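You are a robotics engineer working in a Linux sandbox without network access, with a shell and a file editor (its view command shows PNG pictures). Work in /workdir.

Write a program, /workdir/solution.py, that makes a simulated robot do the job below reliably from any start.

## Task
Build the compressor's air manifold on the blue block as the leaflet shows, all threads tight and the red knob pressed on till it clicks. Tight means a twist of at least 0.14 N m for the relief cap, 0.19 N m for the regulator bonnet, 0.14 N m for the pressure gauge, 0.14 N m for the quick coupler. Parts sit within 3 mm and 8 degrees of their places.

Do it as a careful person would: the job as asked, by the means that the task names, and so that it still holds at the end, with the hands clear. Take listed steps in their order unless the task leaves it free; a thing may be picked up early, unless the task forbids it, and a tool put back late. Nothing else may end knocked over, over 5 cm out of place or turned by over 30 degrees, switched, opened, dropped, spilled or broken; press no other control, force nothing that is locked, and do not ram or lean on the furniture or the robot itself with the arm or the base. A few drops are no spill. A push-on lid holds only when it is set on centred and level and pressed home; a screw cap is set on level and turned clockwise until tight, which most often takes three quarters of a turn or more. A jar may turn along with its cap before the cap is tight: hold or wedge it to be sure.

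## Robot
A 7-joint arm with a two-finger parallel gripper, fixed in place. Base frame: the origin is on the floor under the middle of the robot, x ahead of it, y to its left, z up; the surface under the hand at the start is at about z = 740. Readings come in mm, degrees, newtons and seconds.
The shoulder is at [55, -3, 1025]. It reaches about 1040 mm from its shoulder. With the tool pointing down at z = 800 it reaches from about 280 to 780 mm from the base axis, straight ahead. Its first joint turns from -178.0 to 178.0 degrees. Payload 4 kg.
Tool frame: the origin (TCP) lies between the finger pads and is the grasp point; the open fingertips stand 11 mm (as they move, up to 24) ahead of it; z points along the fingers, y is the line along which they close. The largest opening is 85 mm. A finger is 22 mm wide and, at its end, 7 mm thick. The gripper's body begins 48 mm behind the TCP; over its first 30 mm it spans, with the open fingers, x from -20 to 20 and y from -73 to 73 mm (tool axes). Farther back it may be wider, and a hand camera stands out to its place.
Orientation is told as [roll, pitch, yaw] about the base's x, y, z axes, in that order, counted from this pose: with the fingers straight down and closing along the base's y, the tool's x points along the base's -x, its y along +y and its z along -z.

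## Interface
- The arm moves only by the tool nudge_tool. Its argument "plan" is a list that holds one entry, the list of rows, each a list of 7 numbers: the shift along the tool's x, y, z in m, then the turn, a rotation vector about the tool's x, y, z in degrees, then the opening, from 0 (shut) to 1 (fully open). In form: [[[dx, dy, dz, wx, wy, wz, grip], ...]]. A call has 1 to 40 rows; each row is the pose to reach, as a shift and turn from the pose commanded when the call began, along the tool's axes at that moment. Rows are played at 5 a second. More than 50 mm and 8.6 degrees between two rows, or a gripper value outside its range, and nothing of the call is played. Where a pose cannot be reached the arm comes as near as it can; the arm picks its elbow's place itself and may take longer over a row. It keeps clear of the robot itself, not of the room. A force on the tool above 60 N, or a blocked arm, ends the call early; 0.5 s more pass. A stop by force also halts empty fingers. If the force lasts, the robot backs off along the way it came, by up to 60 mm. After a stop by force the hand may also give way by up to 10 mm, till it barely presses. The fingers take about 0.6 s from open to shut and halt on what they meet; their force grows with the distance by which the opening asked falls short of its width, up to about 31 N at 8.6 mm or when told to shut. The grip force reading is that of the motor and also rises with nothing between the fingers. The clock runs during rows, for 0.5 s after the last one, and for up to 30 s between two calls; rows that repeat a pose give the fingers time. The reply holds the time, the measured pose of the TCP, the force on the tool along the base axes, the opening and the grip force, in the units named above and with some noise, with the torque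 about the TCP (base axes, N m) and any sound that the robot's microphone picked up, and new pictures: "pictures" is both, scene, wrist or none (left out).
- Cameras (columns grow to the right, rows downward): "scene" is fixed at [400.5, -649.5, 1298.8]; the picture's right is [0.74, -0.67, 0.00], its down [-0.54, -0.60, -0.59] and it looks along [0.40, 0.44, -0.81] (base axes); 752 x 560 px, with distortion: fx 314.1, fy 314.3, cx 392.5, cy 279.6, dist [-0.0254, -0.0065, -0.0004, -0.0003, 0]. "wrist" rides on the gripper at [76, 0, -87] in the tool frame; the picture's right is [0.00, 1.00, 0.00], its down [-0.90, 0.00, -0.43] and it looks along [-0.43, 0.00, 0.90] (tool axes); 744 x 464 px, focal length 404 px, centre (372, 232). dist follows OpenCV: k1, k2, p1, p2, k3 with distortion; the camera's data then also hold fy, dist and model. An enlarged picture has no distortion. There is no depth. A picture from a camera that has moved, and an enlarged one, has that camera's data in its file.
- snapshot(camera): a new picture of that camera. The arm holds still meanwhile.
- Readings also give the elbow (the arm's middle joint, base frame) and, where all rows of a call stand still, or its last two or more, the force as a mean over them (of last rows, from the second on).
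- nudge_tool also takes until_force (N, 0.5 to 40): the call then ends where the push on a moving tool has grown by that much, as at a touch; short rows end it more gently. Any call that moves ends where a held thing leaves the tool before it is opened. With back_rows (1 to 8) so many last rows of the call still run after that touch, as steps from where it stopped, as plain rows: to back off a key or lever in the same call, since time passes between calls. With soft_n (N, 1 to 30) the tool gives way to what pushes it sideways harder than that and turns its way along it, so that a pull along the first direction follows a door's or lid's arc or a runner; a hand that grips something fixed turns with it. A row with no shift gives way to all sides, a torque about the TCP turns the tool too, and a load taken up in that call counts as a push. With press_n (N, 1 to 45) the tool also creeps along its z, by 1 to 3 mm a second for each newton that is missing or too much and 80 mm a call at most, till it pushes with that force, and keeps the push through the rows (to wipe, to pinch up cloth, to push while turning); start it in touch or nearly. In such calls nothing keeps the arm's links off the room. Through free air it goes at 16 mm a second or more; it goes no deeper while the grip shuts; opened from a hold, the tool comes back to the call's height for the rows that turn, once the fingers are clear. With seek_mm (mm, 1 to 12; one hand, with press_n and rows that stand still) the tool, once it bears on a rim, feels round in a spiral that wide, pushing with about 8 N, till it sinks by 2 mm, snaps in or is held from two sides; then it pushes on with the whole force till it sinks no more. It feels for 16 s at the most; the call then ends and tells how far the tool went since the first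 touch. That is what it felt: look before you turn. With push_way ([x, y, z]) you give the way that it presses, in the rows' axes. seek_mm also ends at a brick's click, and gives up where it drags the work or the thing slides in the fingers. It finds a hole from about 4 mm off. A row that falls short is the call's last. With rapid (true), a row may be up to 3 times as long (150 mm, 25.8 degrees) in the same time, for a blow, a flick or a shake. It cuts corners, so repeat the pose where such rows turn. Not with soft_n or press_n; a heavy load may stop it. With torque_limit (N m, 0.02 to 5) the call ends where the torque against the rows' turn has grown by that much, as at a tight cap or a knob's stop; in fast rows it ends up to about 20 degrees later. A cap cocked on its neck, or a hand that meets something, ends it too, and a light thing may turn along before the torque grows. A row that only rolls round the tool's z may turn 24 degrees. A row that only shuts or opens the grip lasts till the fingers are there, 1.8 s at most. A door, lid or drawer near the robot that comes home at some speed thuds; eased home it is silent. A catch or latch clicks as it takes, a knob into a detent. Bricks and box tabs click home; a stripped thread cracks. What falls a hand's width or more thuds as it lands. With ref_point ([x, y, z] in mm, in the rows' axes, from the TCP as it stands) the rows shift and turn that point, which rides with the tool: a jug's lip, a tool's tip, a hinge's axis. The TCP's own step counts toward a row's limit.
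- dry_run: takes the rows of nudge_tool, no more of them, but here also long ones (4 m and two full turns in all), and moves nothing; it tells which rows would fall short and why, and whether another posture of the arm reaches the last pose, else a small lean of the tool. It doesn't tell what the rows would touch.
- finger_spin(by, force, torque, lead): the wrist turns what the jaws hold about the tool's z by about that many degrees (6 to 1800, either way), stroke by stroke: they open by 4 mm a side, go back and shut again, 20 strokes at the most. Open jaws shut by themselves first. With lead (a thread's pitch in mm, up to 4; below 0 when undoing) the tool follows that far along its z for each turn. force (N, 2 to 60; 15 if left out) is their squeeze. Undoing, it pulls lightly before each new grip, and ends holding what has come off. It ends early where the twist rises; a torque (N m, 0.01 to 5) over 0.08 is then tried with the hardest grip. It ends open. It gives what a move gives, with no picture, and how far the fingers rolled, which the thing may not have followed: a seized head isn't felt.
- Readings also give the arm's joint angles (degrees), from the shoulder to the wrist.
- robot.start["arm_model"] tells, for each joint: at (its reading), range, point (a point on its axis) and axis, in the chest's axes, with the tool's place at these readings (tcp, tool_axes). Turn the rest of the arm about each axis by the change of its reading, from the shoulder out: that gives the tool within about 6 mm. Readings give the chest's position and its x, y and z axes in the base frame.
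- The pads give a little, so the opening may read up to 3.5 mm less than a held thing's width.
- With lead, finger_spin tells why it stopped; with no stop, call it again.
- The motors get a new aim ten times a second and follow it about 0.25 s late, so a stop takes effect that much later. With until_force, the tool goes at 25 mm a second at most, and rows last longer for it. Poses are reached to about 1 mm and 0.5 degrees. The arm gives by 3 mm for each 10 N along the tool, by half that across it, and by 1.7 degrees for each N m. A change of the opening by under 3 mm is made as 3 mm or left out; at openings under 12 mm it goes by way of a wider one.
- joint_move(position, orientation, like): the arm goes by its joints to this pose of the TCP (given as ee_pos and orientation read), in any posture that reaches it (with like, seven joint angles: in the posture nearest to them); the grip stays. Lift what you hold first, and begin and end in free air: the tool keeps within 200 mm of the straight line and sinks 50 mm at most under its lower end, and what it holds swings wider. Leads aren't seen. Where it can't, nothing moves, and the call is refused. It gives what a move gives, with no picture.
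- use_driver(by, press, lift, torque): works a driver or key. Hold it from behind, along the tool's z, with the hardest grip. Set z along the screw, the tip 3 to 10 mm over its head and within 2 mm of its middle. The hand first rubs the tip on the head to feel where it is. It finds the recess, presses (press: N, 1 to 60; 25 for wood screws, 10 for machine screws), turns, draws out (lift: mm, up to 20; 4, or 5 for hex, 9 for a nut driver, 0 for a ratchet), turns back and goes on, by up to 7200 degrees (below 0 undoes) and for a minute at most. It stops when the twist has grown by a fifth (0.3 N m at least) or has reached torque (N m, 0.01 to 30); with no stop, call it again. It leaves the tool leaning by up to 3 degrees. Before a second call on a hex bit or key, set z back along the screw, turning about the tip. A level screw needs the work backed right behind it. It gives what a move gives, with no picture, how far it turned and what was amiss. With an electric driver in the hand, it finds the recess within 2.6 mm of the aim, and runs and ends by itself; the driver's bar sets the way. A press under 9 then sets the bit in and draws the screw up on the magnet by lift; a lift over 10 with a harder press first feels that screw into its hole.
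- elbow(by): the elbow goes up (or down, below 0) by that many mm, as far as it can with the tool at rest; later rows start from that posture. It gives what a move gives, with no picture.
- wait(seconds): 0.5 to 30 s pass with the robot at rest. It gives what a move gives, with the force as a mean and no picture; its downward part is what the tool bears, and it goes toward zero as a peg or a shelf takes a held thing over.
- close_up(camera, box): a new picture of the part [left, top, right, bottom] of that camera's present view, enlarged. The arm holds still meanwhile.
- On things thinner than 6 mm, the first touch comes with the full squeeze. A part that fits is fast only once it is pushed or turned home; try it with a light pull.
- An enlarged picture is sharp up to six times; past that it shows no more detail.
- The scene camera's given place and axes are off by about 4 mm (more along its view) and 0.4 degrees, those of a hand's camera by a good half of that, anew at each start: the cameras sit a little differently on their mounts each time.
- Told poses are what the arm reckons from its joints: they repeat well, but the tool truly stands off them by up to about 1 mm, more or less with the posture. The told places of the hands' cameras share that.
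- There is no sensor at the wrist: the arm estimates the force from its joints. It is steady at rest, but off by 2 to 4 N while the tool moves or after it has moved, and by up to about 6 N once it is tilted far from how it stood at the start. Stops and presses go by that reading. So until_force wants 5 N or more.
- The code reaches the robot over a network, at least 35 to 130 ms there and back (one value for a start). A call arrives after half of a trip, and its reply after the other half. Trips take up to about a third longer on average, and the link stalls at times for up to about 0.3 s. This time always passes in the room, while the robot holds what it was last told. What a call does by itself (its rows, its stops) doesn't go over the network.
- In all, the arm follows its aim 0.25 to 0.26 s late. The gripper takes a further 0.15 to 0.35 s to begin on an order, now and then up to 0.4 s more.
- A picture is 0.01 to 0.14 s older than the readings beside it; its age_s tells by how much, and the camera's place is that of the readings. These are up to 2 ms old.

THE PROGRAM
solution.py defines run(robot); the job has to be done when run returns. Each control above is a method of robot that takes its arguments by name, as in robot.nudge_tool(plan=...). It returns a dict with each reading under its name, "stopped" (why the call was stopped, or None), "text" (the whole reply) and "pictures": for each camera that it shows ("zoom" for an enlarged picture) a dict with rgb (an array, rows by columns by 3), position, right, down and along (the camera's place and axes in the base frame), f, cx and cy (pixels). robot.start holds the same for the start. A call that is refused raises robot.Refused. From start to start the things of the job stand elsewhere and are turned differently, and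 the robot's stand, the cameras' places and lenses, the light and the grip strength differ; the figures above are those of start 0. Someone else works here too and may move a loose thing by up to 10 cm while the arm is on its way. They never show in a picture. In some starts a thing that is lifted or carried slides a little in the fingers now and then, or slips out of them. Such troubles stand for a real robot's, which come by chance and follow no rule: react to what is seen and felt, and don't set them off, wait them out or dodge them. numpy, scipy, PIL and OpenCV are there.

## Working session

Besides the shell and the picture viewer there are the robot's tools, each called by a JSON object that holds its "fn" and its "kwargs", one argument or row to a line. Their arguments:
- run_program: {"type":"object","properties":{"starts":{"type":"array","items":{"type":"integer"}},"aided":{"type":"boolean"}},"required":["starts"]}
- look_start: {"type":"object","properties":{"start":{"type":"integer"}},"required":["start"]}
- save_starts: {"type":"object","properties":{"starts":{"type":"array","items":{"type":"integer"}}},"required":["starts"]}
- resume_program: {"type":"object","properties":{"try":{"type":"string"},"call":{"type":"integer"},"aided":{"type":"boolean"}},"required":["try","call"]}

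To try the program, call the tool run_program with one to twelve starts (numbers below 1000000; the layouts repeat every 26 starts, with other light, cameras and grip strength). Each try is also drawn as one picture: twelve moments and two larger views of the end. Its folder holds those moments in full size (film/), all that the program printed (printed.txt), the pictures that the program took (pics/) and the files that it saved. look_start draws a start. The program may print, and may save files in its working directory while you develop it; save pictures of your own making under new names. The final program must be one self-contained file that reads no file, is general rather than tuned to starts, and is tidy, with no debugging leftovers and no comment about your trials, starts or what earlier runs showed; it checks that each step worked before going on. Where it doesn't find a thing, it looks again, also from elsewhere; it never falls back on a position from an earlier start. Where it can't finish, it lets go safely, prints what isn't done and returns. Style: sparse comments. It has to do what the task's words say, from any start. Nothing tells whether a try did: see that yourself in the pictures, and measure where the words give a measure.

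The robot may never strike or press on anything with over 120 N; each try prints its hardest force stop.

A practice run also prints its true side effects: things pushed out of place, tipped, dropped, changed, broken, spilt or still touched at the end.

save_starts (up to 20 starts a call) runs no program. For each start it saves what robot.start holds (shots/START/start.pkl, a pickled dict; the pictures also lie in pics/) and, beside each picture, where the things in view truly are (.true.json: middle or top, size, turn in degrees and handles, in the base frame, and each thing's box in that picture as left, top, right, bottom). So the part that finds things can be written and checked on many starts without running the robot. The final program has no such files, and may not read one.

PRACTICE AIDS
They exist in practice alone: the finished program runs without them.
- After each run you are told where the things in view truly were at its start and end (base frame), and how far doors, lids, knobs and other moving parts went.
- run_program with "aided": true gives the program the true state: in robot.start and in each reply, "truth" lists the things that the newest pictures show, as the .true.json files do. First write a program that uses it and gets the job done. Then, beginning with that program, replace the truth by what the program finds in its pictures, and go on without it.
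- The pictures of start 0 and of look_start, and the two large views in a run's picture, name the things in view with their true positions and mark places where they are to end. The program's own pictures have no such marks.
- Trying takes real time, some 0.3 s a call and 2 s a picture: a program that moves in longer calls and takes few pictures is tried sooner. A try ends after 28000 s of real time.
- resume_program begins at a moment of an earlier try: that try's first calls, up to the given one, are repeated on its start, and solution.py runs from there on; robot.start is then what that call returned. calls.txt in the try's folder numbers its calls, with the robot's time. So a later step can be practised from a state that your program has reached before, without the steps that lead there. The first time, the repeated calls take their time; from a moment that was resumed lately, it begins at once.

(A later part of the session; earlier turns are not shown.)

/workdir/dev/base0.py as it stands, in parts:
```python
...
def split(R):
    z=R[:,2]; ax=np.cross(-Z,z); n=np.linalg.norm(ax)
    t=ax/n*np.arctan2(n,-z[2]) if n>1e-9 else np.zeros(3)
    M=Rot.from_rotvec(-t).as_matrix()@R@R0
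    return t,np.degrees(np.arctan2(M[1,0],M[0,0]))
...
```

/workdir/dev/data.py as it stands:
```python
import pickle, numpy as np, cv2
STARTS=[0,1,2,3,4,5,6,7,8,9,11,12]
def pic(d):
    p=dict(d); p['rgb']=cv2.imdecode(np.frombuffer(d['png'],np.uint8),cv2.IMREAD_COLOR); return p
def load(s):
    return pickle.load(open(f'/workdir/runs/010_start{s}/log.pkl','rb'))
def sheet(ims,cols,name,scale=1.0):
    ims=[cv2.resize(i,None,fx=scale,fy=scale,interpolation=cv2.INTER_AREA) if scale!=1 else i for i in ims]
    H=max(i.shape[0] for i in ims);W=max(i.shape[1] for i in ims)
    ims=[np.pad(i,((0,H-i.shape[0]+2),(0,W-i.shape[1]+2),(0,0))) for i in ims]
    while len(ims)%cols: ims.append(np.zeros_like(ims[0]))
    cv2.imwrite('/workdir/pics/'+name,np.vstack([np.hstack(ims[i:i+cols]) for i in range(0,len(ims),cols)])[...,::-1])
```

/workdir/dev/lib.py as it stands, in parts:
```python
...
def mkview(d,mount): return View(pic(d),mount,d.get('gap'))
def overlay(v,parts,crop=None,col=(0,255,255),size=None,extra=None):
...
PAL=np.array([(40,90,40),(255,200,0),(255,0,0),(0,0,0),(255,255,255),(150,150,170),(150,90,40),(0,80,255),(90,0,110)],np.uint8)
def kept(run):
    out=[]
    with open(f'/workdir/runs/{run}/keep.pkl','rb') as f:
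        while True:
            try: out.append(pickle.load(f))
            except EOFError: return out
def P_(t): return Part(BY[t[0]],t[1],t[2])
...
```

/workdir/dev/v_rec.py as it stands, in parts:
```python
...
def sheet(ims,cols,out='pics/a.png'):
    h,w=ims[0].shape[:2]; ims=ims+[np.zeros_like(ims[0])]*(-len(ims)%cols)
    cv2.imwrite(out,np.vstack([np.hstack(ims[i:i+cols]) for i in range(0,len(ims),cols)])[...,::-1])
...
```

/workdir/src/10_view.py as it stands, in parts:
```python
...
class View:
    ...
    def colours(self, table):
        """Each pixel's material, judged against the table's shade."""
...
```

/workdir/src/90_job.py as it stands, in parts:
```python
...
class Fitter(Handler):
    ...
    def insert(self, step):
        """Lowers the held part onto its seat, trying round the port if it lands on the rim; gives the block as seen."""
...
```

```bash
cd /workdir && cat src/60_handling.py src/90_job.py dev/trace.py dev/lib.py; cat /tmp/p.py; ls runs
```

```text
# ---------------------------------------------------------------- handling parts

class Handler(Watcher):
    """Takes parts up, turns them over and sets them down."""

    def __init__(self, robot):
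        super().__init__(robot)
        self.grasp = None

    def stages(self, part):
        """Free spots on the table between the robot and the block, the best first."""
        bench = self.bench
        local = lattice(span(-180, 180, 30), (130, 150, 170), (-BLOCK_HEIGHT,))
        spots = bench.block.place(local)
        room = np.full(len(spots), 150.0)
        for other in bench.loose:
            if other is not part:
                room = np.minimum(room, norm((spots - other.middle) * [1, 1, 0]) - other.reach)
        return spots[np.argsort(abs(local[:, 0]) / 5 + abs(local[:, 1] - 150) / 2 - room)[:3]]

    def plan(self, part, choices, targets, most=np.inf):
        """The best grasp, target and frame of the tool at the target."""
        for count, grasp in enumerate(grasps(part, choices, self.bench, self.arm)):
            if count > 40 or grasp.cost > most:
                return None
            for target in targets:
                frame = placing(grasp, target, self.bench, self.arm, [part])
                if frame is not None:
                    return grasp, target, frame

    def plan_staging(self, part):
        """A move that stands the part up in the open or, failing that, lays it down there."""
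        kind, spots = part.kind, self.stages(part)
        tilt = kind.tilts[0]
        standing = [Part.standing(kind, spot + Z * drop) for drop in (0, 2) for spot in spots[:2]]
        lying = [Part.resting(kind, spot, lying_axis(tilt, self.bench.block.yaw + yaw)) for spot in spots[:2] for yaw in (0, 180)]
        in_the_open = norm((part.middle - spots[0]) * [1, 1, 0]) < 35 or part.tilt < 30
        for choices, targets, most in ((side_grasps(part, 0), standing, np.inf if in_the_open else 5.5),
                                       (side_grasps(part, tilt), lying, np.inf), (end_grasps(part), lying, np.inf)):
            plan = self.plan(part, choices, targets, most)
            if plan:
                return plan

    def pick(self, part, grasp):
        """Takes the part and lifts it a little."""
        arm, bench, name = self.arm, self.bench, part.kind.name
        self.go(grasp.at + Z * HOVER, grasp.frame)
        arm.settle(grasp.at + Z * HOVER, grasp.frame)
        view = arm.look(part.middle, part.reach + 10)
        seen, agree = refine(part, bench, [view], part, (2, 1.5, 1, 0.7, 0.5))
        share = judge(seen, NO_SHIFT, [view], [bench.unexplained(view, [part])])[0][0]
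        self.note('hover', share=share, agree=agree, part=part, seen=seen, view=view)
        if agree + share < 0.6 or norm(seen.middle - part.middle) > 4:
            raise Trouble(f'the {name} is not where it was')
        at, frame = grasp.follow(seen)
        arm.play([(at + Z * HOVER, frame)] * 3, [grasp.opening] * 3)
        if arm.move(at + Z * 4, frame, step=6, until_force=8):
            raise Trouble(f'the fingers met something at the {name}')
        arm.settle(at + Z * 4, frame)
        arm.move(at, frame, step=2, rest=1, until_force=8)
        arm.grip(0)
        if abs(arm.gap - grasp.width + 1) > 3:
            raise Trouble(f'the grip on the {name} is wrong')
        held = seen.seen_from(arm.at, arm.frame)
        axis = held.axis * [1, 0, 1] if abs(held.axis[1]) < 0.7 else Y * held.axis[1]
        self.held, self.grasp = Part(part.kind, held.middle * [1, 0, 1], axis), grasp
        self.lose(part)
        arm.move(arm.aim + Z * 20, step=7, rest=1)
        self.check_hold()

    def note(self, *a, **k):
        pass

    def carried(self):
        return self.held.carried_to(self.arm.at, self.arm.frame)

    def holding(self):
        return self.held is not None and self.arm.gap > self.grasp.width - 4

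    def check_hold(self):
        if not self.holding():
            raise Trouble(f'the {self.held.kind.name} slipped out')

    def look_at_held(self):
        """Corrects the held part's place in the hand, where it may have slid."""
        arm, part = self.arm, self.carried()
        self.check_hold()
        view = arm.look(part.middle, part.reach + 12)
        colours = view.colours(self.bench.shade)
        steady = fit_part(part, [view], (2, 1.5, 1, 0.7, 0.5), (0.7, 0.7, 0.1, 0.1, 0.3, 0.1), arm.frame)
        fits = [fit_part(Part(part.kind, part.middle - Z * slid, part.axis), [view], (3, 2, 1.5, 1, 0.7, 0.5),
                         (2, 0.7, 2, 0.3, 5, 0.3), arm.frame) for slid in (0, 3, 6)]
        scores = [agree + judge(seen, NO_SHIFT, [view], [colours])[0][0] for seen, agree in [steady] + fits]
        free = fits[np.argmax(scores[1:])][0]
        slid = max(scores) > scores[0] + 0.08 and (norm(free.middle - part.middle) > 2 or angle_between(free.axis, part.axis) > 3)
        self.note('held', view=view, part=part, steady=steady[0], free=free, scores=scores, slid=slid)
        self.held = (free if slid else steady[0]).seen_from(arm.at, arm.frame)

    def pose_for(self, target, frame):
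        """The tool's pose, as near this frame as may be, that puts the held part on the target."""
        frame = turn_onto(frame @ self.held.axis, target.axis) @ frame
        return target.middle - frame @ self.held.middle, frame

    def release(self, opening):
        arm = self.arm
        self.held = None
        arm.grip(opening)
        arm.move(arm.aim + Z * HOVER, step=9, rest=1)

    def set_down(self, target, frame):
        arm = self.arm
        at, frame = self.pose_for(target, frame)
        self.go(at + Z * 15, frame)
        self.look_at_held()
        at, frame = self.pose_for(target, frame)
        arm.settle(at + Z * 15, frame)
        arm.move(at + Z * 4, step=3, until_force=6) or arm.move(at - Z * 0.7, step=0.8, rest=1, until_force=5)
        self.check_hold()
        self.bench.loose.append(Part.resting(target.kind, target.middle * [1, 1, 0] + Z * self.bench.table, target.axis))
        self.release(self.grasp.opening)

    def stage(self, part):
        """Brings the part nearer to standing in the open; if it is hemmed in, takes a neighbour away instead."""
        plan = self.plan_staging(part)
        neighbours = [other for other in self.bench.loose if other is not part and norm(other.middle - part.middle) < 130]
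        for other in sorted(neighbours, key=lambda other: norm(other.middle - part.middle) - other.reach):
            if plan:
                break
            part = self.inspect(other)
            plan = part and self.plan_staging(part)
        if not plan:
            raise Trouble('there is no way to take the part')
        grasp, target, frame = plan
        self.pick(part, grasp)
        self.set_down(target, frame)

    def free_hand(self):
        """After a trouble: sets down what the hand still holds and lifts the hand clear."""
        arm = self.arm
        if self.holding():
            part = self.carried()
            spot = self.stages(None)[0]
            axis = Z if part.tilt < 45 else lying_axis(part.kind.tilts[0], yaw_of(part.axis))
            try:
                arm.move(arm.at + Z * 20, step=7)
                return self.set_down(Part.resting(part.kind, spot, axis), arm.frame)
            except Trouble:
                if self.holding():
                    arm.move(arm.aim * [1, 1, 0] + Z * self.bench.table, step=2, until_force=6)
        if self.held is not None:
            self.last_seen[self.held.kind] = self.carried().middle
        self.release(max(arm.opening, min(85.0, arm.gap + 8)))


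# ---------------------------------------------------------------- the job

class Step:
    """A part and its port. Heights are of the part's foot over the block: mouth where it may first touch,
    seat where the hand lowers it to, home where it ends. tight is the twist that a thread needs."""

    def __init__(self, kind, port, mouth, seat, home, turns=0, tight=0.0):
        self.kind, self.port, self.mouth, self.seat, self.home = kind, port, mouth, seat, home
        self.turns, self.tight = turns, tight
        self.turned, self.fast = 0.0, False

    def standing(self, block, height):
        return Part.standing(self.kind, block.port(self.port) + Z * height)


def leaflet_steps():
    return [Step(POPPET, 'relief', 14, 6, 6),
            Step(SMALL_SPRING, 'relief', 32, 23.9, 23.9),
            Step(CAP, 'relief', 48, 9.2, 3.2, turns=4, tight=0.14),
            Step(PIN, 'regulator', 5, -9.5, -12),
            Step(PISTON, 'regulator', 19, 6.1, 6.1),
            Step(LARGE_SPRING, 'regulator', 38, 28.9, 28.9),
            Step(BONNET, 'regulator', 61, 9.3, 3.3, turns=3, tight=0.19),
            Step(KNOB, 'regulator', 78.3, 68.5, 66.2),
            Step(GAUGE, 'gauge', 0, -5.1, -9.1, turns=4, tight=0.14),
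            Step(COUPLER, 'inner', 0, -4.1, -8.1, turns=4, tight=0.14),
            Step(COUPLER, 'outer', 0, -4.1, -8.1, turns=4, tight=0.14)]


class Fitter(Handler):
    def on_port(self, step):
        port = self.bench.block.port(step.port)
        return [part for part in self.bench.fitted if norm((part.middle - port)[:2]) < 10]

    def window(self, step):
        """The widest range of the tool's yaw, up to 240 degrees, in which the hand has room on the port."""
        arm, bench = self.arm, self.bench
        at = grip_point(step.standing(bench.block, step.home if step.turns else step.seat))
        yaws = yaw_of(at - arm.shoulder) + 180 + span(-150, 150, 10)
        frames = np.array([tool_frame(yaw) for yaw in yaws])
        skip = self.on_port(step) + bench.fittings
        for least in (1.0, -1.5):
            room = np.minimum(*(clearance(bench, np.tile(at, (len(yaws), 1)), frames, step.kind.width + extra, skip) for extra in (0, 8)))
            runs, count = ndimage.label(room > least)
            if count:
                free = yaws[runs == np.bincount(runs)[1:].argmax() + 1]
                return max(free[0], free.mean() - 120), min(free[-1], free.mean() + 120)
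        raise Trouble(f'there is no room to fit the {step.kind.name}')

    def working_frame(self, step):
        low, high = self.window(step)
        middle = (low + high) / 2
        near = np.clip(middle + wrap(split_lean(self.arm.frame)[1] - middle), max(low, middle - 70), min(high, middle + 70))
        return tool_frame(high if step.turns else near)

    def sight_block(self, step):
        """The block as seen from where the hand is now, which takes out the arm's errors in this posture."""
        arm, bench = self.arm, self.bench
        view = arm.look(bench.block.port(step.port), 70)
        hiders = bench.fitted + bench.loose + ([self.carried()] if self.held is not None else [])
        block, _, agree = fit_block(bench.block, [view], arm.mount, (2, 1.5, 1, 0.7, 0.5), (1, 1, 0.01, 0.01),
                                    hidden=lambda eye, points: np.any([part.hides(eye, points, -0.7) for part in hiders], 0))
        self.note('sight', view=view, block=block, agree=agree)
        return block if agree > 0.3 else bench.block

    def fetch(self, step):
        """Takes the step's part from above, once it stands upright with room round it."""
        for _ in range(6):
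            part = self.find(step.kind)
            grasp = next(grasps(part, top_grasps(part), self.bench, self.arm), None) if part.tilt < 10 else None
            if grasp:
                return self.pick(part, grasp)
            self.stage(part)
        raise Trouble(f'the {step.kind.name} will not stand upright')

    def insert(self, step):
        """Lowers the held part onto its seat, trying round the port if it lands on the rim; gives the block as seen."""
        arm, frame = self.arm, self.working_frame(step)
        at, frame = self.pose_for(step.standing(self.bench.block, step.mouth + 16), frame)
        self.go(at, frame)
        arm.settle(at, frame)
        block = self.sight_block(step)
        for shift in [np.zeros(3)] + [heading(yaw) * radius for radius in (1.2, 2.2) for yaw in (0, 180, 90, 270)]:
            self.look_at_held()
            at, frame = self.pose_for(step.standing(block, step.seat), frame)
            if angle_between(frame[:, 2], -Z) > 12:
                break
            at = at + shift
            above = at + Z * (step.mouth - step.seat + 3)
            arm.move(above, frame, step=5)
            arm.settle(above, frame)
            depth = np.clip(clearance(self.bench, at, frame, step.kind.width + 8, self.on_port(step)), 0, 4)
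            if arm.move(at - Z * depth, step=1.5, rest=1, until_force=6):
                self.check_hold()
                arm.aim[:2] = at[:2]
                arm.move(arm.aim - Z * 6, step=1.5, rest=2)
                if self.carried().foot[2] - block.centre[2] > step.seat + 1:
                    arm.move(arm.aim - Z * 3, step=1.5, rest=2)
                arm.move(arm.aim * [1, 1, 0] + Z * (arm.at[2] - 0.5), rest=1)
            self.check_hold()
            self.note('insert', step=step, at=at, block=block, shift=shift)
            if self.carried().foot[2] - block.centre[2] < step.seat + (1.5 if step.turns else 3.5):
                return block
            arm.move(above + Z * 13, step=5, rest=1)
        raise Trouble(f'the {step.kind.name} will not go in')

    def regrip(self, step, block, yaw, back):
        """Opens, goes back to the yaw at the height that the thread has come to, and grips again."""
        arm, opening = self.arm, step.kind.width + 8
        height = np.interp(step.turned, (0, 360 * step.turns), (step.seat, step.home))
        at = grip_point(step.standing(block, height))
        arm.play([(arm.aim * [1, 1, 0] + Z * arm.at[2], arm.aim_frame)] * 3, [arm.opening, opening, opening])
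        poses = [(at, arm.aim_frame)] + [(at, frame) for _, frame in arm.roll(-back - 3)] + [(at, tool_frame(yaw))] * 3
        if arm.play(poses, [opening] * (len(poses) - 1) + [0]) or abs(arm.gap - step.kind.width + 1) > 3:
            raise Trouble(f'the grip on the {step.kind.name} is wrong')

    def tighten(self, step, idle):
        """Turns on by small steps; whether the twist came well over what the thread needs."""
        arm, most = self.arm, 0.0
        for _ in range(15):
            arm.play(arm.roll(2))
            most = max(most, arm.twist - idle)
            self.note('twist', twist=arm.twist - idle)
            if most > 0.55:
                break
        return most > step.tight + 0.1

    def screw(self, step, block):
        """Turns the gripped part clockwise, stroke by stroke, until it is tight."""
        arm, (low, high) = self.arm, self.window(step)
        middle = (low + high) / 2
        idle, stops = [arm.twist], 0

        def yaw():
            return middle + wrap(split_lean(arm.aim_frame)[1] - middle)

        if angle_between(arm.frame[:, 2], -Z) > 2 or norm((arm.at - block.port(step.port))[:2]) > 2:
            self.regrip(step, block, high, high - yaw())
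        for _ in range(int(360 * (step.turns + 1) / (high - low)) + 8):
            if stops >= 2 or step.turned > 360 * step.turns + 90:
                if self.tighten(step, np.median(idle)):
                    return
                stops = 0
            start, pressed = yaw(), arm.aim - Z * 2
            stopped = arm.play([(pressed, arm.aim_frame)] + [(pressed, frame) for _, frame in arm.roll(start - low)], torque_limit=0.3)
            step.turned += start - yaw()
            stops = stops + 1 if stopped else 0
            if not stopped:
                idle.append(arm.twist)
            self.note('stroke', step=step, stopped=stopped)
            self.regrip(step, block, high, high - yaw())
        raise Trouble(f'the {step.kind.name} does not get tight')

    def press(self, step, block, clicks):
        """Presses the knob with the shut fingertips till it clicks."""
        arm = self.arm
        top = step.standing(block, step.seat).at(step.kind.length) + Z * tip_ahead(0)
        arm.grip(0)
        for force in (30, 40):
            arm.move(top + Z * 8, step=8)
            arm.move(top - Z * 22, step=1.5, until_force=force) or arm.move(top - Z * 32, step=1.5, until_force=8)
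            self.note('press', step=step, top=top)
            arm.move(top + Z * 25, step=6)
            if arm.clicks > clicks:
                arm.grip(step.kind.width + 8)
                return
        raise Trouble('the knob does not click')

    def seen_on_port(self, step, block):
        """How high the part stands on its port, or None if it is not there."""
        arm = self.arm
        part = step.standing(block, step.home)
        view = arm.look(part.middle, part.reach + 15)
        rim = block.centre[2] + max(PORTS[step.port][1], 0) + 0.5
        fits = [fit_part(step.standing(block, step.home + rise), [view], (2, 1.5, 1, 0.7, 0.5), (0.3, 0.3, 3, 2, 2, 0.1),
                         hidden=lambda eye, points: points[:, 2] < rim) for rise in (0, 3, 6)]
        seen, agree = max(fits, key=lambda fit: fit[1])
        self.note('on_port', step=step, view=view, fits=fits, block=block)
        return seen.foot[2] - block.centre[2] if agree > 0.3 else None

    def fit(self, step):
        arm, clicks = self.arm, self.arm.clicks
        self.fetch(step)
        block = self.insert(step)
        self.bench.fitted.append(step.standing(self.bench.block, step.home))
        self.held = None
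        if step.turns:
            self.screw(step, block)
        self.release(step.kind.width + 8)
        if step.kind is KNOB:
            self.press(step, block, clicks)
        self.seen_on_port(step, block)

    def work_through(self, step):
        for _ in range(6):
            try:
                return self.fit(step)
            except Trouble as trouble:
                self.note('trouble', trouble=trouble)
                last = trouble
                self.free_hand()
                if any(part.kind is step.kind for part in self.on_port(step)):
                    return
        raise last

    def withdraw(self):
        arm, block = self.arm, self.bench.block
        home = block.place([0, 170, 200])
        self.go(home, tool_frame(yaw_of(home - arm.shoulder) + 180))


def run(robot):
    fitter, steps = Fitter(robot), leaflet_steps()
    try:
        fitter.survey()
        while steps:
            fitter.work_through(steps[0])
            steps.pop(0)
        fitter.withdraw()
    except Trouble as trouble:
        print(f'Stopped, as {trouble}. Not fitted:', ', '.join(step.kind.name for step in steps))

import pickle, time, traceback
_T=dict(f=None,n=0,robot=None,truth={},call=0)
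def log(*a):
    if _T['f'] is None: _T['f']=open('log.txt','w')
    with np.printoptions(precision=2,suppress=True,linewidth=200):
        print('%6.1f #%d'%(_T.get('t',0),_T['call']),*[round(float(x),2) if isinstance(x,(float,np.floating)) else x for x in a],file=_T['f'],flush=True)
def pack(v,**k):
    return dict(png=cv2.imencode('.jpg',v.rgb,[1,95,cv2.IMWRITE_JPEG_SAMPLING_FACTOR,cv2.IMWRITE_JPEG_SAMPLING_FACTOR_444])[1].tobytes(),position=v.told_at,right=v.told_axes[:,0],down=v.told_axes[:,1],along=v.told_axes[:,2],f=v.f,cx=v.cx,cy=v.cy,gap=getattr(v,'gap',None),**k)
def pp(p): return None if p is None else (p.kind.name,p.middle,p.axis)
def state(w,field=False):
    a,b=w.arm,w.bench
    d=dict(at=a.at,frame=a.frame,aim=a.aim,aim_frame=a.aim_frame,gap=a.gap,opening=a.opening,mount=a.mount,joints=a.joints,shoulder=a.shoulder,lens=a.lens,held=pp(w.held))
    if b: d.update(block=(b.block.centre,b.block.yaw),shade=b.shade,loose=[pp(p) for p in b.loose],fitted=[pp(p) for p in b.fitted],leaflet=None if b.leaflet is None else b.leaflet.corners)
    if b and field: d.update(field=None if b.field is None else b.field.astype(np.float16),field_low=b.field_low)
    return d
def keep(tag,w,field=False,**k):
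    with open('keep.pkl','ab') as f: pickle.dump(dict(tag=tag,t=_T.get('t',0),call=_T['call'],state=state(w,field),truth=_T['truth'],**k),f)
class Spy:
    def __init__(self,robot): self._r=robot; self.start=robot.start; self.Refused=robot.Refused; self.calls=0
    def __getattr__(self,n):
        f=getattr(self._r,n)
        def g(**k):
            r=f(**k); self.calls+=1; _T['t']=r.get('t',_T.get('t',0)); _T['call']=self.calls; _T['reply']=r
            if r.get('truth') is not None: _T['truth']=r['truth']
            lines=[l for l in r['text'].split('\n') if any(w in l for w in ('sound','short','heard','click','thud'))]
            st=r.get('stopped') or ''
            if lines or (st and 'as much as was asked' not in st and 'torque grew' not in st): log('   !',n,st[:110],' / '.join(lines)[:160])
            return r
        return g
def true_of(part):
    c=[t for t in _T['truth'] if t['name']==part.kind.name]
    if not c: return ''
    t=min(c,key=lambda t:norm(t['centre']-part.middle))
    return 'tb %s tilt %s/%.0f'%((np.array(t['centre'])-part.middle).round(1),t['tilt'],part.tilt)
_vinit=View.__init__
def vinit(self,picture,mount=np.zeros(6),gap=None): _vinit(self,picture,mount,gap); self.gap=gap
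View.__init__=vinit
def wrap_method(cls,name,after):
    f=getattr(cls,name)
    def g(self,*a,**k):
        r=f(self,*a,**k); after(self,r,*a,**k); return r
    setattr(cls,name,g)
def _inspect(self,r,part):
    log('inspect',part.kind.name,*(('LOST',) if r is None else (true_of(r),'moved',(r.middle-part.middle).round(1))))
wrap_method(Watcher,'inspect',_inspect)
wrap_method(Watcher,'search',lambda self,r,kind:log('SEARCH',kind.name,[k.name for k in self.missing()]))
_recognise=recognise
def recognise(part,bench,views):
    r=_recognise(part,bench,views); log('  recognise',part.kind.name,r[1]); keep('recognise',_T['w'],views=[pack(v) for v in views],part=pp(part),found=pp(r[0])); return r
_stock=Watcher.take_stock
def stock(self,views):
    before=list(self.bench.loose); _stock(self,views)
    gone=[p for p in before if not any(p is q for q in self.bench.loose)]; new=[p for p in self.bench.loose if not any(p is q for q in before)]
    if gone or new or self.missing():
        log('  STOCK gone',[p.kind.name for p in gone],'new',[(p.kind.name,true_of(p)) for p in new],'missing',[k.name for k in self.missing()]); keep('stock',self,views=[pack(v) for v in views],before=[pp(p) for p in before])
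Watcher.take_stock=stock
def _pick(self,r,part,g):
    log('pick',part.kind.name,'cost',g.cost,'lean',round(angle_between(g.frame[:,2],-Z)),'slant',round(angle_between(g.held.axis,-Z)),'w',g.width,'gap',self.arm.gap,'grip',_T['reply']['grasp_force'],'J',self.arm.joints.round())
wrap_method(Handler,'pick',_pick)
_map=Bench.map_others
def map_others(self,views): _map(self,views); keep('survey',_T['w'],True,views=[pack(v) for v in views])
Bench.map_others=map_others
wrap_method(Watcher,'survey',lambda self,r:log('survey',self.bench.block.centre,self.bench.block.yaw,self.arm.mount,len(self.bench.loose),'leaflet',self.bench.leaflet is not None))
_through=Fitter.work_through
def through(self,step): log('=====',step.kind.name); _through(self,step)
Fitter.work_through=through
def note(self,tag,**k):
    arm=self.arm
    if tag=='hover':
        log('  hover share',k['share'],'agree',k['agree'],k['seen'].middle-k['part'].middle,true_of(k['seen'])); keep(tag,self,view=pack(k['view']),part=pp(k['part']),seen=pp(k['seen']))
    elif tag=='held':
        p=k['part']; log('  held','SLID' if k['slid'] else '','steady',(k['steady'].middle-p.middle)@arm.frame,'free',(k['free'].middle-p.middle)@arm.frame,angle_between(k['free'].axis,p.axis),np.array(k['scores']),true_of(p),'gap',arm.gap)
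        keep(tag,self,view=pack(k['view']),part=pp(p),steady=pp(k['steady']),free=pp(k['free']),slid=k['slid'])
    elif tag=='sight':
        log('  sight',k['block'].centre-self.bench.block.centre,k['agree']); keep(tag,self,view=pack(k['view']),block=k['block'].centre)
    elif tag=='insert':
        log('insert',k['step'].kind.name,'shift',k['shift'][:2],'off',arm.at-k['at'],'foot',self.carried().foot[2]-k['block'].centre[2],arm.force); keep(tag,self,at=k['at'],block=k['block'].centre)
    elif tag=='stroke': log('  stroke',round(k['step'].turned),arm.at-arm.aim,arm.twist,'STOP' if k['stopped'] else '')
    elif tag=='twist': log('  twist',k['twist'])
    elif tag=='press': log('press',arm.at-k['top'],arm.force,arm.clicks)
    elif tag=='on_port':
        s=k['step']; log('on_port',s.kind.name,[(round(f.foot[2]-k['block'].centre[2]-s.home,1),round(f.tilt,1),round(a,2)) for f,a in k['fits']].__repr__().replace('np.float64',''),[(t['foot_top_z'],t['tilt']) for t in _T['truth'] if t['name']==s.kind.name and norm((t['centre']-k['block'].port(s.port))[:2])<20])
        keep(tag,self,view=pack(k['view']),step=(s.kind.name,s.port,s.home),block=k['block'].centre)
    elif tag=='trouble': log('TROUBLE',k['trouble']); keep(tag,self)
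    else: log(tag,k)
Handler.note=note
_finit=Fitter.__init__
def finit(self,robot): _finit(self,robot); _T['w']=self
Fitter.__init__=finit
_run=run
def run(robot):
    t0=time.process_time()
    try: _run(Spy(robot))
    except Exception: log('CRASH',traceback.format_exc()[-700:]); keep('crash',_T['w']); print('CRASH')
    log('end cpu',time.process_time()-t0)
import glob,sys
sys.path.insert(0,'/workdir/dev')
for _f in sorted(glob.glob('/workdir/src/[0-9]*.py')): exec(compile(open(_f).read(),_f,'exec'))
from data import *
BY={k.name:k for k in KINDS}
def mkview(d,mount): return View(pic(d),mount,d.get('gap'))
def overlay(v,parts,crop=None,col=(0,255,255),size=None,extra=None):
    im=v.rgb.copy()
    for p in parts:
        for u in v.project(p.edges(v.at)[0]): cv2.circle(im,tuple(int(round(x*8)) for x in u),8,col,-1,cv2.LINE_AA,3)
    if extra is not None:
        for u in v.project(extra): cv2.circle(im,tuple(int(round(x*8)) for x in u),8,(255,0,255),-1,cv2.LINE_AA,3)
    if crop:
        c=v.project(parts[0].middle); h=crop*v.scale(parts[0].middle); size=size or 300
        k=size/2/h
        im=cv2.warpAffine(im,np.array([[k,0,size/2-k*c[0]],[0,k,size/2-k*c[1]]]),(size,size),flags=cv2.INTER_AREA)
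    return im
PAL=np.array([(40,90,40),(255,200,0),(255,0,0),(0,0,0),(255,255,255),(150,150,170),(150,90,40),(0,80,255),(90,0,110)],np.uint8)
def kept(run):
    out=[]
    with open(f'/workdir/runs/{run}/keep.pkl','rb') as f:
        while True:
            try: out.append(pickle.load(f))
            except EOFError: return out
def P_(t): return Part(BY[t[0]],t[1],t[2])
def restore(run,k):
    """Fitter with the state of a kept entry (no robot)."""
    S=k['state']; F=[x for x in kept(run) if x['tag']=='survey'][0]['state']
    w=Fitter.__new__(Fitter); a=w.arm=Arm.__new__(Arm)
    for n in ('at','frame','aim','aim_frame','gap','opening','mount','joints','shoulder','lens'): setattr(a,n,S[n])
    b=w.bench=Bench.__new__(Bench); b.shade=S['shade']; b.set_block(Block(*S['block']))
    b.loose=[P_(p) for p in S['loose']]; b.fitted=[P_(p) for p in S['fitted']]; b.leaflet=None if S['leaflet'] is None else Solid(S['leaflet'])
    b.field=None if F['field'] is None else F['field'].astype(float); b.field_low=F['field_low']
    w.held=S['held'] and P_(S['held']); w.mistakes=[]; w.last_seen={}
    return w
import sys; sys.path.insert(0,'/workdir/dev')
from lib import *
run='017_start0'; K=kept(run); k=[k for k in K if k['tag']=='hover'][2]; w=restore(run,k)
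part=[p for p in w.bench.loose if p.kind is POPPET][0]; print(part.middle,part.axis,w.bench.table)
spots=w.stages(part)
for n,g in enumerate(grasps(part,side_grasps(part,0),w.bench,w.arm)):
    tg=Part.standing(POPPET,spots[0]+Z*2); ats,frames=g.poses_for(tg)
    i=w.arm.strain(ats,frames).argmin()
    tips=ats[i]+fingertip_cloud(g.width)@frames[i].T
    if n<8 or n%20==0: print(n,round(g.cost,2),'slant',round(angle_between(g.held.axis,-Z)),g.held.middle.round(1),'tip z',round(tips[:,2].min()-w.bench.table,1),'clear',clearance(w.bench,ats[i],frames[i],g.opening,[part]).round(1),w.arm.strain(ats,frames).min().round(1),placing(g,tg,w.bench,w.arm,[part]) is not None)
    if n>200: break
002_start0
003_start0
004_start0
005_start0
006_start0
007_start0
008_start0
009_start35
009_start61
009_start9
010_start0
010_start1
010_start11
010_start12
010_start2
010_start3
010_start4
010_start5
010_start6
010_start7
010_start8
010_start9
011_start0
011_start1
011_start12
011_start5
012_start0
012_start1
012_start5
013_start1
014_start1
015_start5
016_start5
017_start0
017_start1
017_start4
017_start5
017_start8
017_start9
```

```bash
cd /workdir && cat dev/data.py; ls runs/017_start8 runs/017_start8/pics | head -30; cat runs/017_start8/log.txt | cut -c1-220 | head -150
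```

```text
import pickle, numpy as np, cv2
STARTS=[0,1,2,3,4,5,6,7,8,9,11,12]
def pic(d):
    p=dict(d); p['rgb']=cv2.imdecode(np.frombuffer(d['png'],np.uint8),cv2.IMREAD_COLOR); return p
def load(s):
    return pickle.load(open(f'/workdir/runs/010_start{s}/log.pkl','rb'))
def sheet(ims,cols,name,scale=1.0):
    ims=[cv2.resize(i,None,fx=scale,fy=scale,interpolation=cv2.INTER_AREA) if scale!=1 else i for i in ims]
    H=max(i.shape[0] for i in ims);W=max(i.shape[1] for i in ims)
    ims=[np.pad(i,((0,H-i.shape[0]+2),(0,W-i.shape[1]+2),(0,0))) for i in ims]
    while len(ims)%cols: ims.append(np.zeros_like(ims[0]))
    cv2.imwrite('/workdir/pics/'+name,np.vstack([np.hstack(ims[i:i+cols]) for i in range(0,len(ims),cols)])[...,::-1])
runs/017_start8:
calls.txt
film
film.png
keep.pkl
log.txt
pics
printed.txt
solution.py

runs/017_start8/pics:
000_scene.json
000_scene.png
000_wrist.json
000_wrist.png
001_wrist.json
001_wrist.png
006_wrist.json
006_wrist.png
008_wrist.json
008_wrist.png
011_wrist.json
011_wrist.png
013_wrist.json
013_wrist.png
015_wrist.json
015_wrist.png
018_wrist.json
018_wrist.png
020_wrist.json
  34.0 #27 survey [ 605.18 -133.42  777.97] 90.1 [-1.52  1.41  0.07 -0.17  0.09 -0.15] 11 leaflet True
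  34.0 #27 ===== relief poppet
  66.4 #30   recognise relief poppet 1.87
  66.4 #31 inspect relief poppet tb [-0.3  2.  -2. ] tilt 0/0 moved [ 0.1 -1.1 -0. ]
  71.5 #36   hover share 0.86 agree 0.88 [-0.01  0.41  0.  ] tb [-0.3  1.6 -2. ] tilt 0/0
  81.8 #44 pick relief poppet cost 1.51 lean 0 slant 0 w 12.0 gap 12.6 grip 27.4 J [-24.  43. -14.  95.  15.  44. -77.]
  86.9 #49   sight [ 0.25 -0.02  0.  ] 0.88
  86.9 #50   held  steady [-0.04  0.37 -0.  ] free [-0.03  0.44 -0.1 ] 0.55 [1.55 1.58 1.52 1.07] tb [-0.4  1.5 -2.1] tilt 0/0 gap 12.6
  96.6 #57 insert relief poppet shift [0. 0.] off [ 0.25 -0.21  0.  ] foot 6.0 [1.3 0.9 4.7]
  99.5 #60 on_port relief poppet [((-0.8), (0.2), (0.78)), ((1.0), (0.3), (0.83)), ((5.6), (0.3), (0.76))] [([782.0, 808.0], 0)]
  99.5 #60 ===== small spring
 104.0 #63   recognise small spring 1.59
 110.2 #66   recognise small spring 1.61
 110.2 #67 inspect small spring tb [ 0.5  0.7 -2. ] tilt 0/0 moved [-0.4  0.2 -0. ]
 116.3 #72   hover share 0.54 agree 0.96 [ 0.35 -0.74  0.  ] tb [ 0.1  1.5 -2. ] tilt 0/0
 126.9 #80 pick small spring cost 1.64 lean 0 slant 0 w 12.6 gap 11.8 grip 27.9 J [  0.  68. -41.  42.  38.  79.  53.]
 132.0 #85   sight [ 0.44 -0.15  0.  ] 0.88
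 132.0 #86   held  steady [-0.05  0.03 -0.  ] free [-1.08  0.02  2.29] 1.18 [0.93 0.91 0.98 0.74] tb [ 0.7  1.6 -2. ] tilt 0/0 gap 11.8
 139.3 #91 insert small spring shift [0. 0.] off [ 0.02 -0.32 -0.4 ] foot 23.5 [-1.2  1.2  4.5]
 142.4 #94 on_port small spring [((0.3), (0.1), (0.36)), ((1.6), (0.2), (0.32)), ((6.2), (0.1), (0.4))] [([800.0, 824.0], 0)]
 142.4 #94 ===== relief cap
 148.1 #98   recognise relief cap 1.69
 148.1 #99 inspect relief cap tb [-0.3  0.4 -2.5] tilt 94/94 moved [0.  0.2 0. ]
 155.7 #104   hover share 0.88 agree 0.92 [-0.07 -0.53  0.  ] tb [-0.2  1.  -2.5] tilt 94/94
 166.5 #112 pick relief cap cost 2.71 lean 4 slant 90 w 28.2 gap 27.8 grip 27.7 J [ 8. 44.  8. 92. -7. 49.  7.]
 170.5 #114   held  steady [-0.29 -0.3  -0.  ] free [-0.27 -0.28 -0.12] 0.94 [1.88 1.89 1.88 1.66] tb [-0.6  0.7 -2.3] tilt 94/94 gap 27.4
 183.8 #124   recognise relief cap 1.79
 183.8 #125 inspect relief cap tb [-0.3  0.8 -2.5] tilt 94/94 moved [-2.  -0.2  0. ]
 190.8 #130   hover share 0.84 agree 0.98 [-0.25  0.96  0.  ] tb [-0.1 -0.1 -2.5] tilt 94/94
 200.7 #138 pick relief cap cost 4.26 lean 42 slant 52 w 23.5 gap 22.9 grip 27.8 J [  6.  46.   7. 117.  66.  41.  28.]
 204.5 #140   held  steady [0.81 0.2  0.01] free [0.88 0.26 1.28] 0.5 [0.53 0.97 0.92 0.71] tb [0.7 2.5 0.2] tilt 1/0 gap 22.9
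 220.9 #151   recognise relief cap 2.08
 220.9 #152 inspect relief cap tb [ 0.1  0.8 -2. ] tilt 0/0 moved [-0.5  0.9 -0. ]
 225.4 #156   hover share 0.89 agree 0.98 [ 0.01 -0.15  0.  ] tb [ 0.1  1.  -2. ] tilt 0/0
 235.5 #164 pick relief cap cost 1.45 lean 0 slant 0 w 23.5 gap 23.3 grip 28.2 J [-26.  37.   5. 104.  -5.  40.  74.]
 241.9 #169   sight [ 0.02 -0.03  0.  ] 0.84
 241.9 #170   held  steady [-0.1  -0.54 -0.  ] free [-0.89 -0.42  0.63] 1.23 [1.84 1.79 1.72 1.46] tb [-0.5  0.3 -1.7] tilt 0/0 gap 23.3
 256.3 #178 insert relief cap shift [0. 0.] off [-0.03  0.15  0.4 ] foot 9.61 [ 1.2 -0.1  0.8]
 260.7 #179   stroke 240 [-0.03  0.65  1.1 ] 0.16 
 271.7 #182   stroke 480 [0.21 0.66 0.63] -0.03 
 283.0 #185   stroke 720 [0.51 1.16 0.73] -0.12 
 295.6 #188   stroke 960 [0.01 0.46 0.63] -0.06 
 306.8 #191   stroke 1200 [0.41 1.46 0.43] 0.11 
 317.9 #194   stroke 1440 [0.51 1.26 1.03] 0.25 
 326.4 #197   stroke 1469 [0. 0. 0.] -0.04 STOP
 332.1 #200   stroke 1501 [0. 0. 0.] 0.06 STOP
 337.4 #203   twist 0.22
 338.3 #204   twist 0.2
 339.3 #205   twist 0.15
 340.2 #206   twist 0.07
 341.2 #207   twist 0.0
 342.1 #208   twist 0.04
 343.1 #209   twist 0.05
 344.0 #210   twist 0.02
 344.9 #211   twist 0.03
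 345.9 #212   twist -0.02
 346.8 #213   twist 0.01
 347.8 #214   twist -0.04
 348.7 #215   twist -0.03
 349.7 #216   twist 0.18
 350.6 #217   twist 0.2
 355.1 #218   stroke 1711 [-0.89 -1.54  0.93] 0.28 
 363.0 #221   twist 0.2
 364.0 #222   twist 0.19
 364.9 #223   twist 0.13
 365.9 #224   twist 0.2
 366.8 #225   twist 0.2
 367.8 #226   twist 0.2
 368.7 #227   twist 0.13
 369.6 #228   twist 0.09
 370.6 #229   twist 0.09
 371.5 #230   twist 0.02
 372.5 #231   twist 0.05
 373.4 #232   twist 0.03
 374.4 #233   twist 0.04
 375.3 #234   twist 0.21
 376.3 #235   twist 0.32
 379.1 #238 on_port relief cap [((0.1), (0.8), (0.93)), ((0.3), (0.5), (0.89)), ((0.6), (0.2), (0.9))] [([779.0, 829.0], 0)]
 379.1 #238 ===== valve pin
 386.2 #242   recognise valve pin 1.84
 386.2 #243 inspect valve pin tb [ 0.1  1.5 -2.5] tilt 0/0 moved [-0.6 -0.9 -0. ]
 390.2 #245   hover share 0.86 agree 0.89 [0.22 0.53 0.  ] tb [-0.1  0.9 -2.5] tilt 0/0
 400.7 #253 pick valve pin cost 3.86 lean 0 slant 0 w 16.6 gap 16.6 grip 28.1 J [-1. 71. -9. 28.  9. 81. 87.]
 406.8 #258   sight [ 0.19 -0.14  0.  ] 0.92
 406.8 #259   held  steady [-0.26  0.07 -0.  ] free [ 0.06  0.01 -0.3 ] 1.81 [1.53 1.54 1.51 1.24] tb [ 0.4  1.6 -1.5] tilt 0/0 gap 16.6
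 414.2 #264 insert valve pin shift [0. 0.] off [-0.05  0.26 -0.19] foot -9.69 [ 1.3 -0.9  0.8]
 416.9 #267 on_port valve pin [((0.6), (0.2), (0.69)), ((1.1), (0.3), (0.67)), ((2.0), (0.9), (0.67))] [([764.0, 795.0], 0)]
 416.9 #267 ===== regulator piston
 422.2 #270   recognise regulator piston 1.68
 422.2 #271 inspect regulator piston tb [-0.5  0.3 -2. ] tilt 0/0 moved [ 0.   0.5 -0. ]
 427.6 #276   hover share 0.61 agree 0.97 [ 0.05  0.25 -0.  ] tb [-0.6  0.1 -2. ] tilt 0/0
 438.0 #284 pick regulator piston cost 1.47 lean 0 slant 0 w 36.0 gap 35.5 grip 28.0 J [23. 54. -4. 68.  3. 59. 34.]
 444.8 #289   sight [ 0.12 -0.11  0.  ] 0.94
 444.8 #290   held  steady [0.25 0.31 0.01] free [-1.04  0.39  1.56] 1.56 [1.33 1.31 1.32 0.94] tb [ 0.4  0.5 -2.5] tilt 0/0 gap 35.5
 455.4 #297 insert regulator piston shift [0. 0.] off [ 0.3   0.1  -0.21] foot 5.9 [-0.2 -0.3  2.1]
 458.3 #300 on_port regulator piston [((-0.4), (0.9), (0.97)), ((-0.3), (0.9), (0.98)), ((3.5), (0.4), (0.59))] [([782.0, 814.0], 0)]
 458.3 #300 ===== large spring
 462.4 #303   recognise large spring 1.92
 462.4 #304 inspect large spring tb [-0.4  1.7 -2. ] tilt 0/0 moved [-0.4 -1.1  0. ]
 468.2 #309   hover share 0.9 agree 0.85 [0.84 1.39 0.  ] tb [-1.2  0.3 -2. ] tilt 0/0
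 477.9 #317 pick large spring cost 1.41 lean 0 slant 0 w 20.6 gap 21.1 grip 27.6 J [ 0. 60. -2. 50.  2. 71. 58.]
 483.0 #322   sight [ 0.31 -0.05  0.  ] 0.94
 483.0 #323   held  steady [0.17 0.4  0.  ] free [-0.3   0.31 -0.12] 2.71 [1.43 1.39 1.23 1.25] tb [-0.  -0.1 -1.9] tilt 1/0 gap 21.1
 488.3 #326 insert large spring shift [0. 0.] off [ 0.04  0.19 -0.3 ] foot 28.6 [ 0.8 -0.6  6.8]
 491.6 #329 on_port large spring [((1.0), (0.6), (0.88)), ((1.4), (0.7), (0.88)), ((5.2), (0.9), (0.81))] [([805.0, 837.0], 0)]
 491.6 #329 ===== regulator bonnet
 496.0 #332   recognise regulator bonnet 1.54
 500.4 #335   recognise regulator bonnet 1.46
 500.4 #336 inspect regulator bonnet tb [ 0.7  0.6 -1.7] tilt 108/108 moved [-0.7 -0.3 -0. ]
 508.5 #341   hover share 0.82 agree 0.58 [-0.64  0.53  0.  ] tb [ 1.3  0.1 -1.7] tilt 108/108
 519.0 #349 pick regulator bonnet cost 2.85 lean 12 slant 120 w 52.0 gap 52.2 grip 27.8 J [ -1.  54.  19.  70. -19.  46.   3.]
 525.0 #352   held SLID steady [-0.76 -0.41 -0.01] free [-2.09 -0.07  2.12] 0.28 [1.4  1.48 1.56 1.39] tb [-0.9  1.7 -1.4] tilt 108/108 gap 52.2
 538.4 #362   recognise regulator bonnet 1.4
 542.4 #364   recognise regulator bonnet 1.55
 542.4 #365 inspect regulator bonnet tb [-0.   0.9 -1.7] tilt 108/108 moved [ 0.7  1.8 -0. ]
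 552.6 #370   hover share -0.12 agree 0.77 [-0.14  2.14  0.  ] tb [ 0.1 -1.3 -1.7] tilt 108/108
 562.9 #378 pick regulator bonnet cost 4.99 lean 48 slant 60 w 31.6 gap 31.8 grip 27.8 J [ 19.  49.  19. 118.  64.  37.  27.]
 567.5 #380   held  steady [ 0.77 -0.03  0.02] free [-1.19 -0.01  2.07] 0.53 [1.05 0.89 1.02 0.9 ] tb [ 0.3  1.9 -0.6] tilt 1/0 gap 31.8
 584.1 #391   recognise regulator bonnet 1.47
 588.0 #393   recognise regulator bonnet 1.28
 588.0 #394 inspect regulator bonnet tb [ 0.7  2.  -2.5] tilt 0/0 moved [-0.   0.7 -0. ]
 594.5 #399   hover share 0.75 agree 0.75 [1.02 1.08 0.  ] tb [-0.3  1.  -2.5] tilt 0/0
 605.3 #407 pick regulator bonnet cost 1.37 lean 0 slant 0 w 31.6 gap 31.4 grip 27.6 J [-20.  35.  14. 103. -12.  43.  81.]
 611.6 #412   sight [ 0.02 -0.22  0.  ] 0.99
 611.6 #413   held SLID steady [ 0.21 -0.44 -0.  ] free [ 1.73 -0.36 -1.62] 1.68 [1.2  1.45 1.28 1.2 ] tb [-0.5  0.4 -3. ] tilt 0/0 gap 31.4
 629.1 #422 insert regulator bonnet shift [0. 0.] off [-0.62  1.94  2.09] foot 11.39 [-0.3  3.3  3.6]
 632.7 #424   held  steady [ 0.06 -0.4   0.  ] free [ 0.35 -0.46 -0.61] 1.63 [1.44 1.51 1.48 1.3 ] tb [ 0.3 -0.3 -4.1] tilt 0/0 gap 31.4
 648.1 #433 insert regulator bonnet shift [1.2 0. ] off [0.48 0.17 8.99] foot 18.28 [0.3 1.9 0.5]
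 651.3 #435   held  steady [-0.04  0.12 -0.  ] free [ 0.47  0.07 -1.07] 1.54 [1.43 1.52 1.48 1.29] tb [ 0.4 -1.  -4.4] tilt 0/0 gap 31.4
 668.5 #444 insert regulator bonnet shift [-1.2  0. ] off [0.2  1.27 2.39] foot 11.7 [-0.7  2.4  1.5]
 672.0 #446   held  steady [ 0.05 -0.05  0.  ] free [ 0.31 -0.17 -0.67] 1.79 [1.42 1.55 1.54 1.38] tb [ 0.5 -0.5 -4.4] tilt 0/0 gap 31.4
 689.1 #455 insert regulator bonnet shift [0.  1.2] off [-0.77  0.71  2.59] foot 11.9 [-3.   1.8  4.6]
 692.7 #457   held  steady [0.15 0.37 0.  ] free [ 0.48  0.29 -0.71] 1.58 [1.44 1.53 1.48 1.33] tb [ 1.  -0.1 -4.3] tilt 0/0 gap 31.4
 709.0 #466 insert regulator bonnet shift [-0.  -1.2] off [-0.08  1.48  6.99] foot 16.31 [-1.   3.8 -1. ]
 712.4 #468   held  steady [ 0.33 -0.11  0.01] free [ 0.9  -0.1  -0.76] 1.44 [1.41 1.48 1.47 1.31] tb [ 0.1  0.3 -4.1] tilt 0/0 gap 31.4
 728.7 #477 insert regulator bonnet shift [2.2 0. ] off [-2.32  1.48  1.5 ] foot 10.82 [-4.7  2.4  4.5]
 732.2 #479   held  steady [0.1  0.13 0.  ] free [ 0.67  0.2  -0.71] 1.46 [1.48 1.62 1.55 1.28] tb [ 1.1  0.2 -4.1] tilt 0/0 gap 31.4
 749.2 #488 insert regulator bonnet shift [-2.2  0. ] off [1.65 1.35 1.8 ] foot 11.13 [1.8 3.1 1.9]
 752.8 #490   held  steady [ 0.38 -0.25  0.  ] free [ 0.71 -0.38 -0.83] 2.1 [1.42 1.49 1.41 1.2 ] tb [ 0.6 -0.  -3.7] tilt 0/0 gap 31.4
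 769.8 #499 insert regulator bonnet shift [0.  2.2] off [-0.63 -0.27  2.02] foot 11.32 [-1.2  1.3  2.5]
 773.3 #501   held  steady [0.19 0.12 0.  ] free [ 0.51  0.14 -0.66] 1.63 [1.43 1.49 1.49 1.31] tb [ 1.2 -0.2 -4.9] tilt 0/0 gap 31.4
 789.7 #510 insert regulator bonnet shift [-0.  -2.2] off [-0.69  0.06  8.72] foot 18.02 [-0.5  0.4 -1.4]
 792.8 #511 TROUBLE the regulator bonnet will not go in
 796.5 #514   held  steady [ 0.24 -0.23  0.  ] free [ 0.64 -0.23 -0.9 ] 0.58 [1.32 1.31 1.21 1.  ] tb [ 0.9  0.3 -4.1] tilt 1/0 gap 31.4
 809.2 #523   recognise regulator bonnet 1.42
 813.5 #525   recognise regulator bonnet 1.24
 813.5 #526 inspect regulator bonnet tb [ 0.   1.2 -2.5] tilt 0/0 moved [ 0.6 -1.6  0. ]
 820.5 #531   hover share 0.72 agree 0.78 [0.79 0.67 0.  ] tb [-0.8  0.6 -2.5] tilt 0/0
 830.8 #539 pick regulator bonnet cost 1.37 lean 0 slant 0 w 31.6 gap 31.8 grip 27.6 J [-26.  35.   6. 102.  -5.  43.  74.]
 837.3 #544   sight [ 0.02 -0.25  0.  ] 0.97
```

View /workdir/start0/pics/000_scene.png

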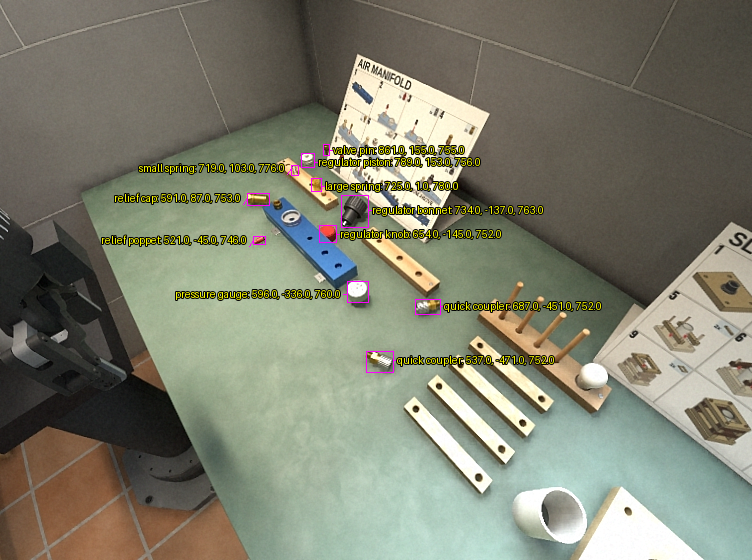

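```bash
cd /workdir && cat > dev/v_kept.py <<'E'
import sys; sys.path.insert(0,'/workdir/dev')
from lib import *
# usage: v_kept.py kindword tags runs...
word,tags=sys.argv[1],sys.argv[2].split(',')
ims=[]
for run in sys.argv[3:]:
    for k in kept(run):
        if k['tag'] not in tags: continue
        p=k.get('seen') or k.get('found') or k.get('steady')
        if p is None or word not in p[0]: continue
        for d in k.get('views',[k.get('view')])[-1:]:
            v=mkview(d,k['state']['mount']); part=P_(p)
            a=overlay(v,[part],crop=part.reach+6,size=380)
            v.rgb=PAL[v.colours(k['state']['shade'])]
            b=overlay(v,[part],crop=part.reach+6,size=380)
            cv2.putText(a,f"{run[-2:]} {k['tag']} #{k['call']}",(4,14),0,0.5,(255,255,0),1)
            ims+= [a,b]
import os
n=int(os.environ.get('N',12)); s=int(os.environ.get('S',0))
print(len(ims)//2); sheet(ims[2*s:2*(s+n)],4,'a.png')
E
N=6 python3 dev/v_kept.py bonnet hover 017_start8 017_start1 017_start9
```

```text
17
```

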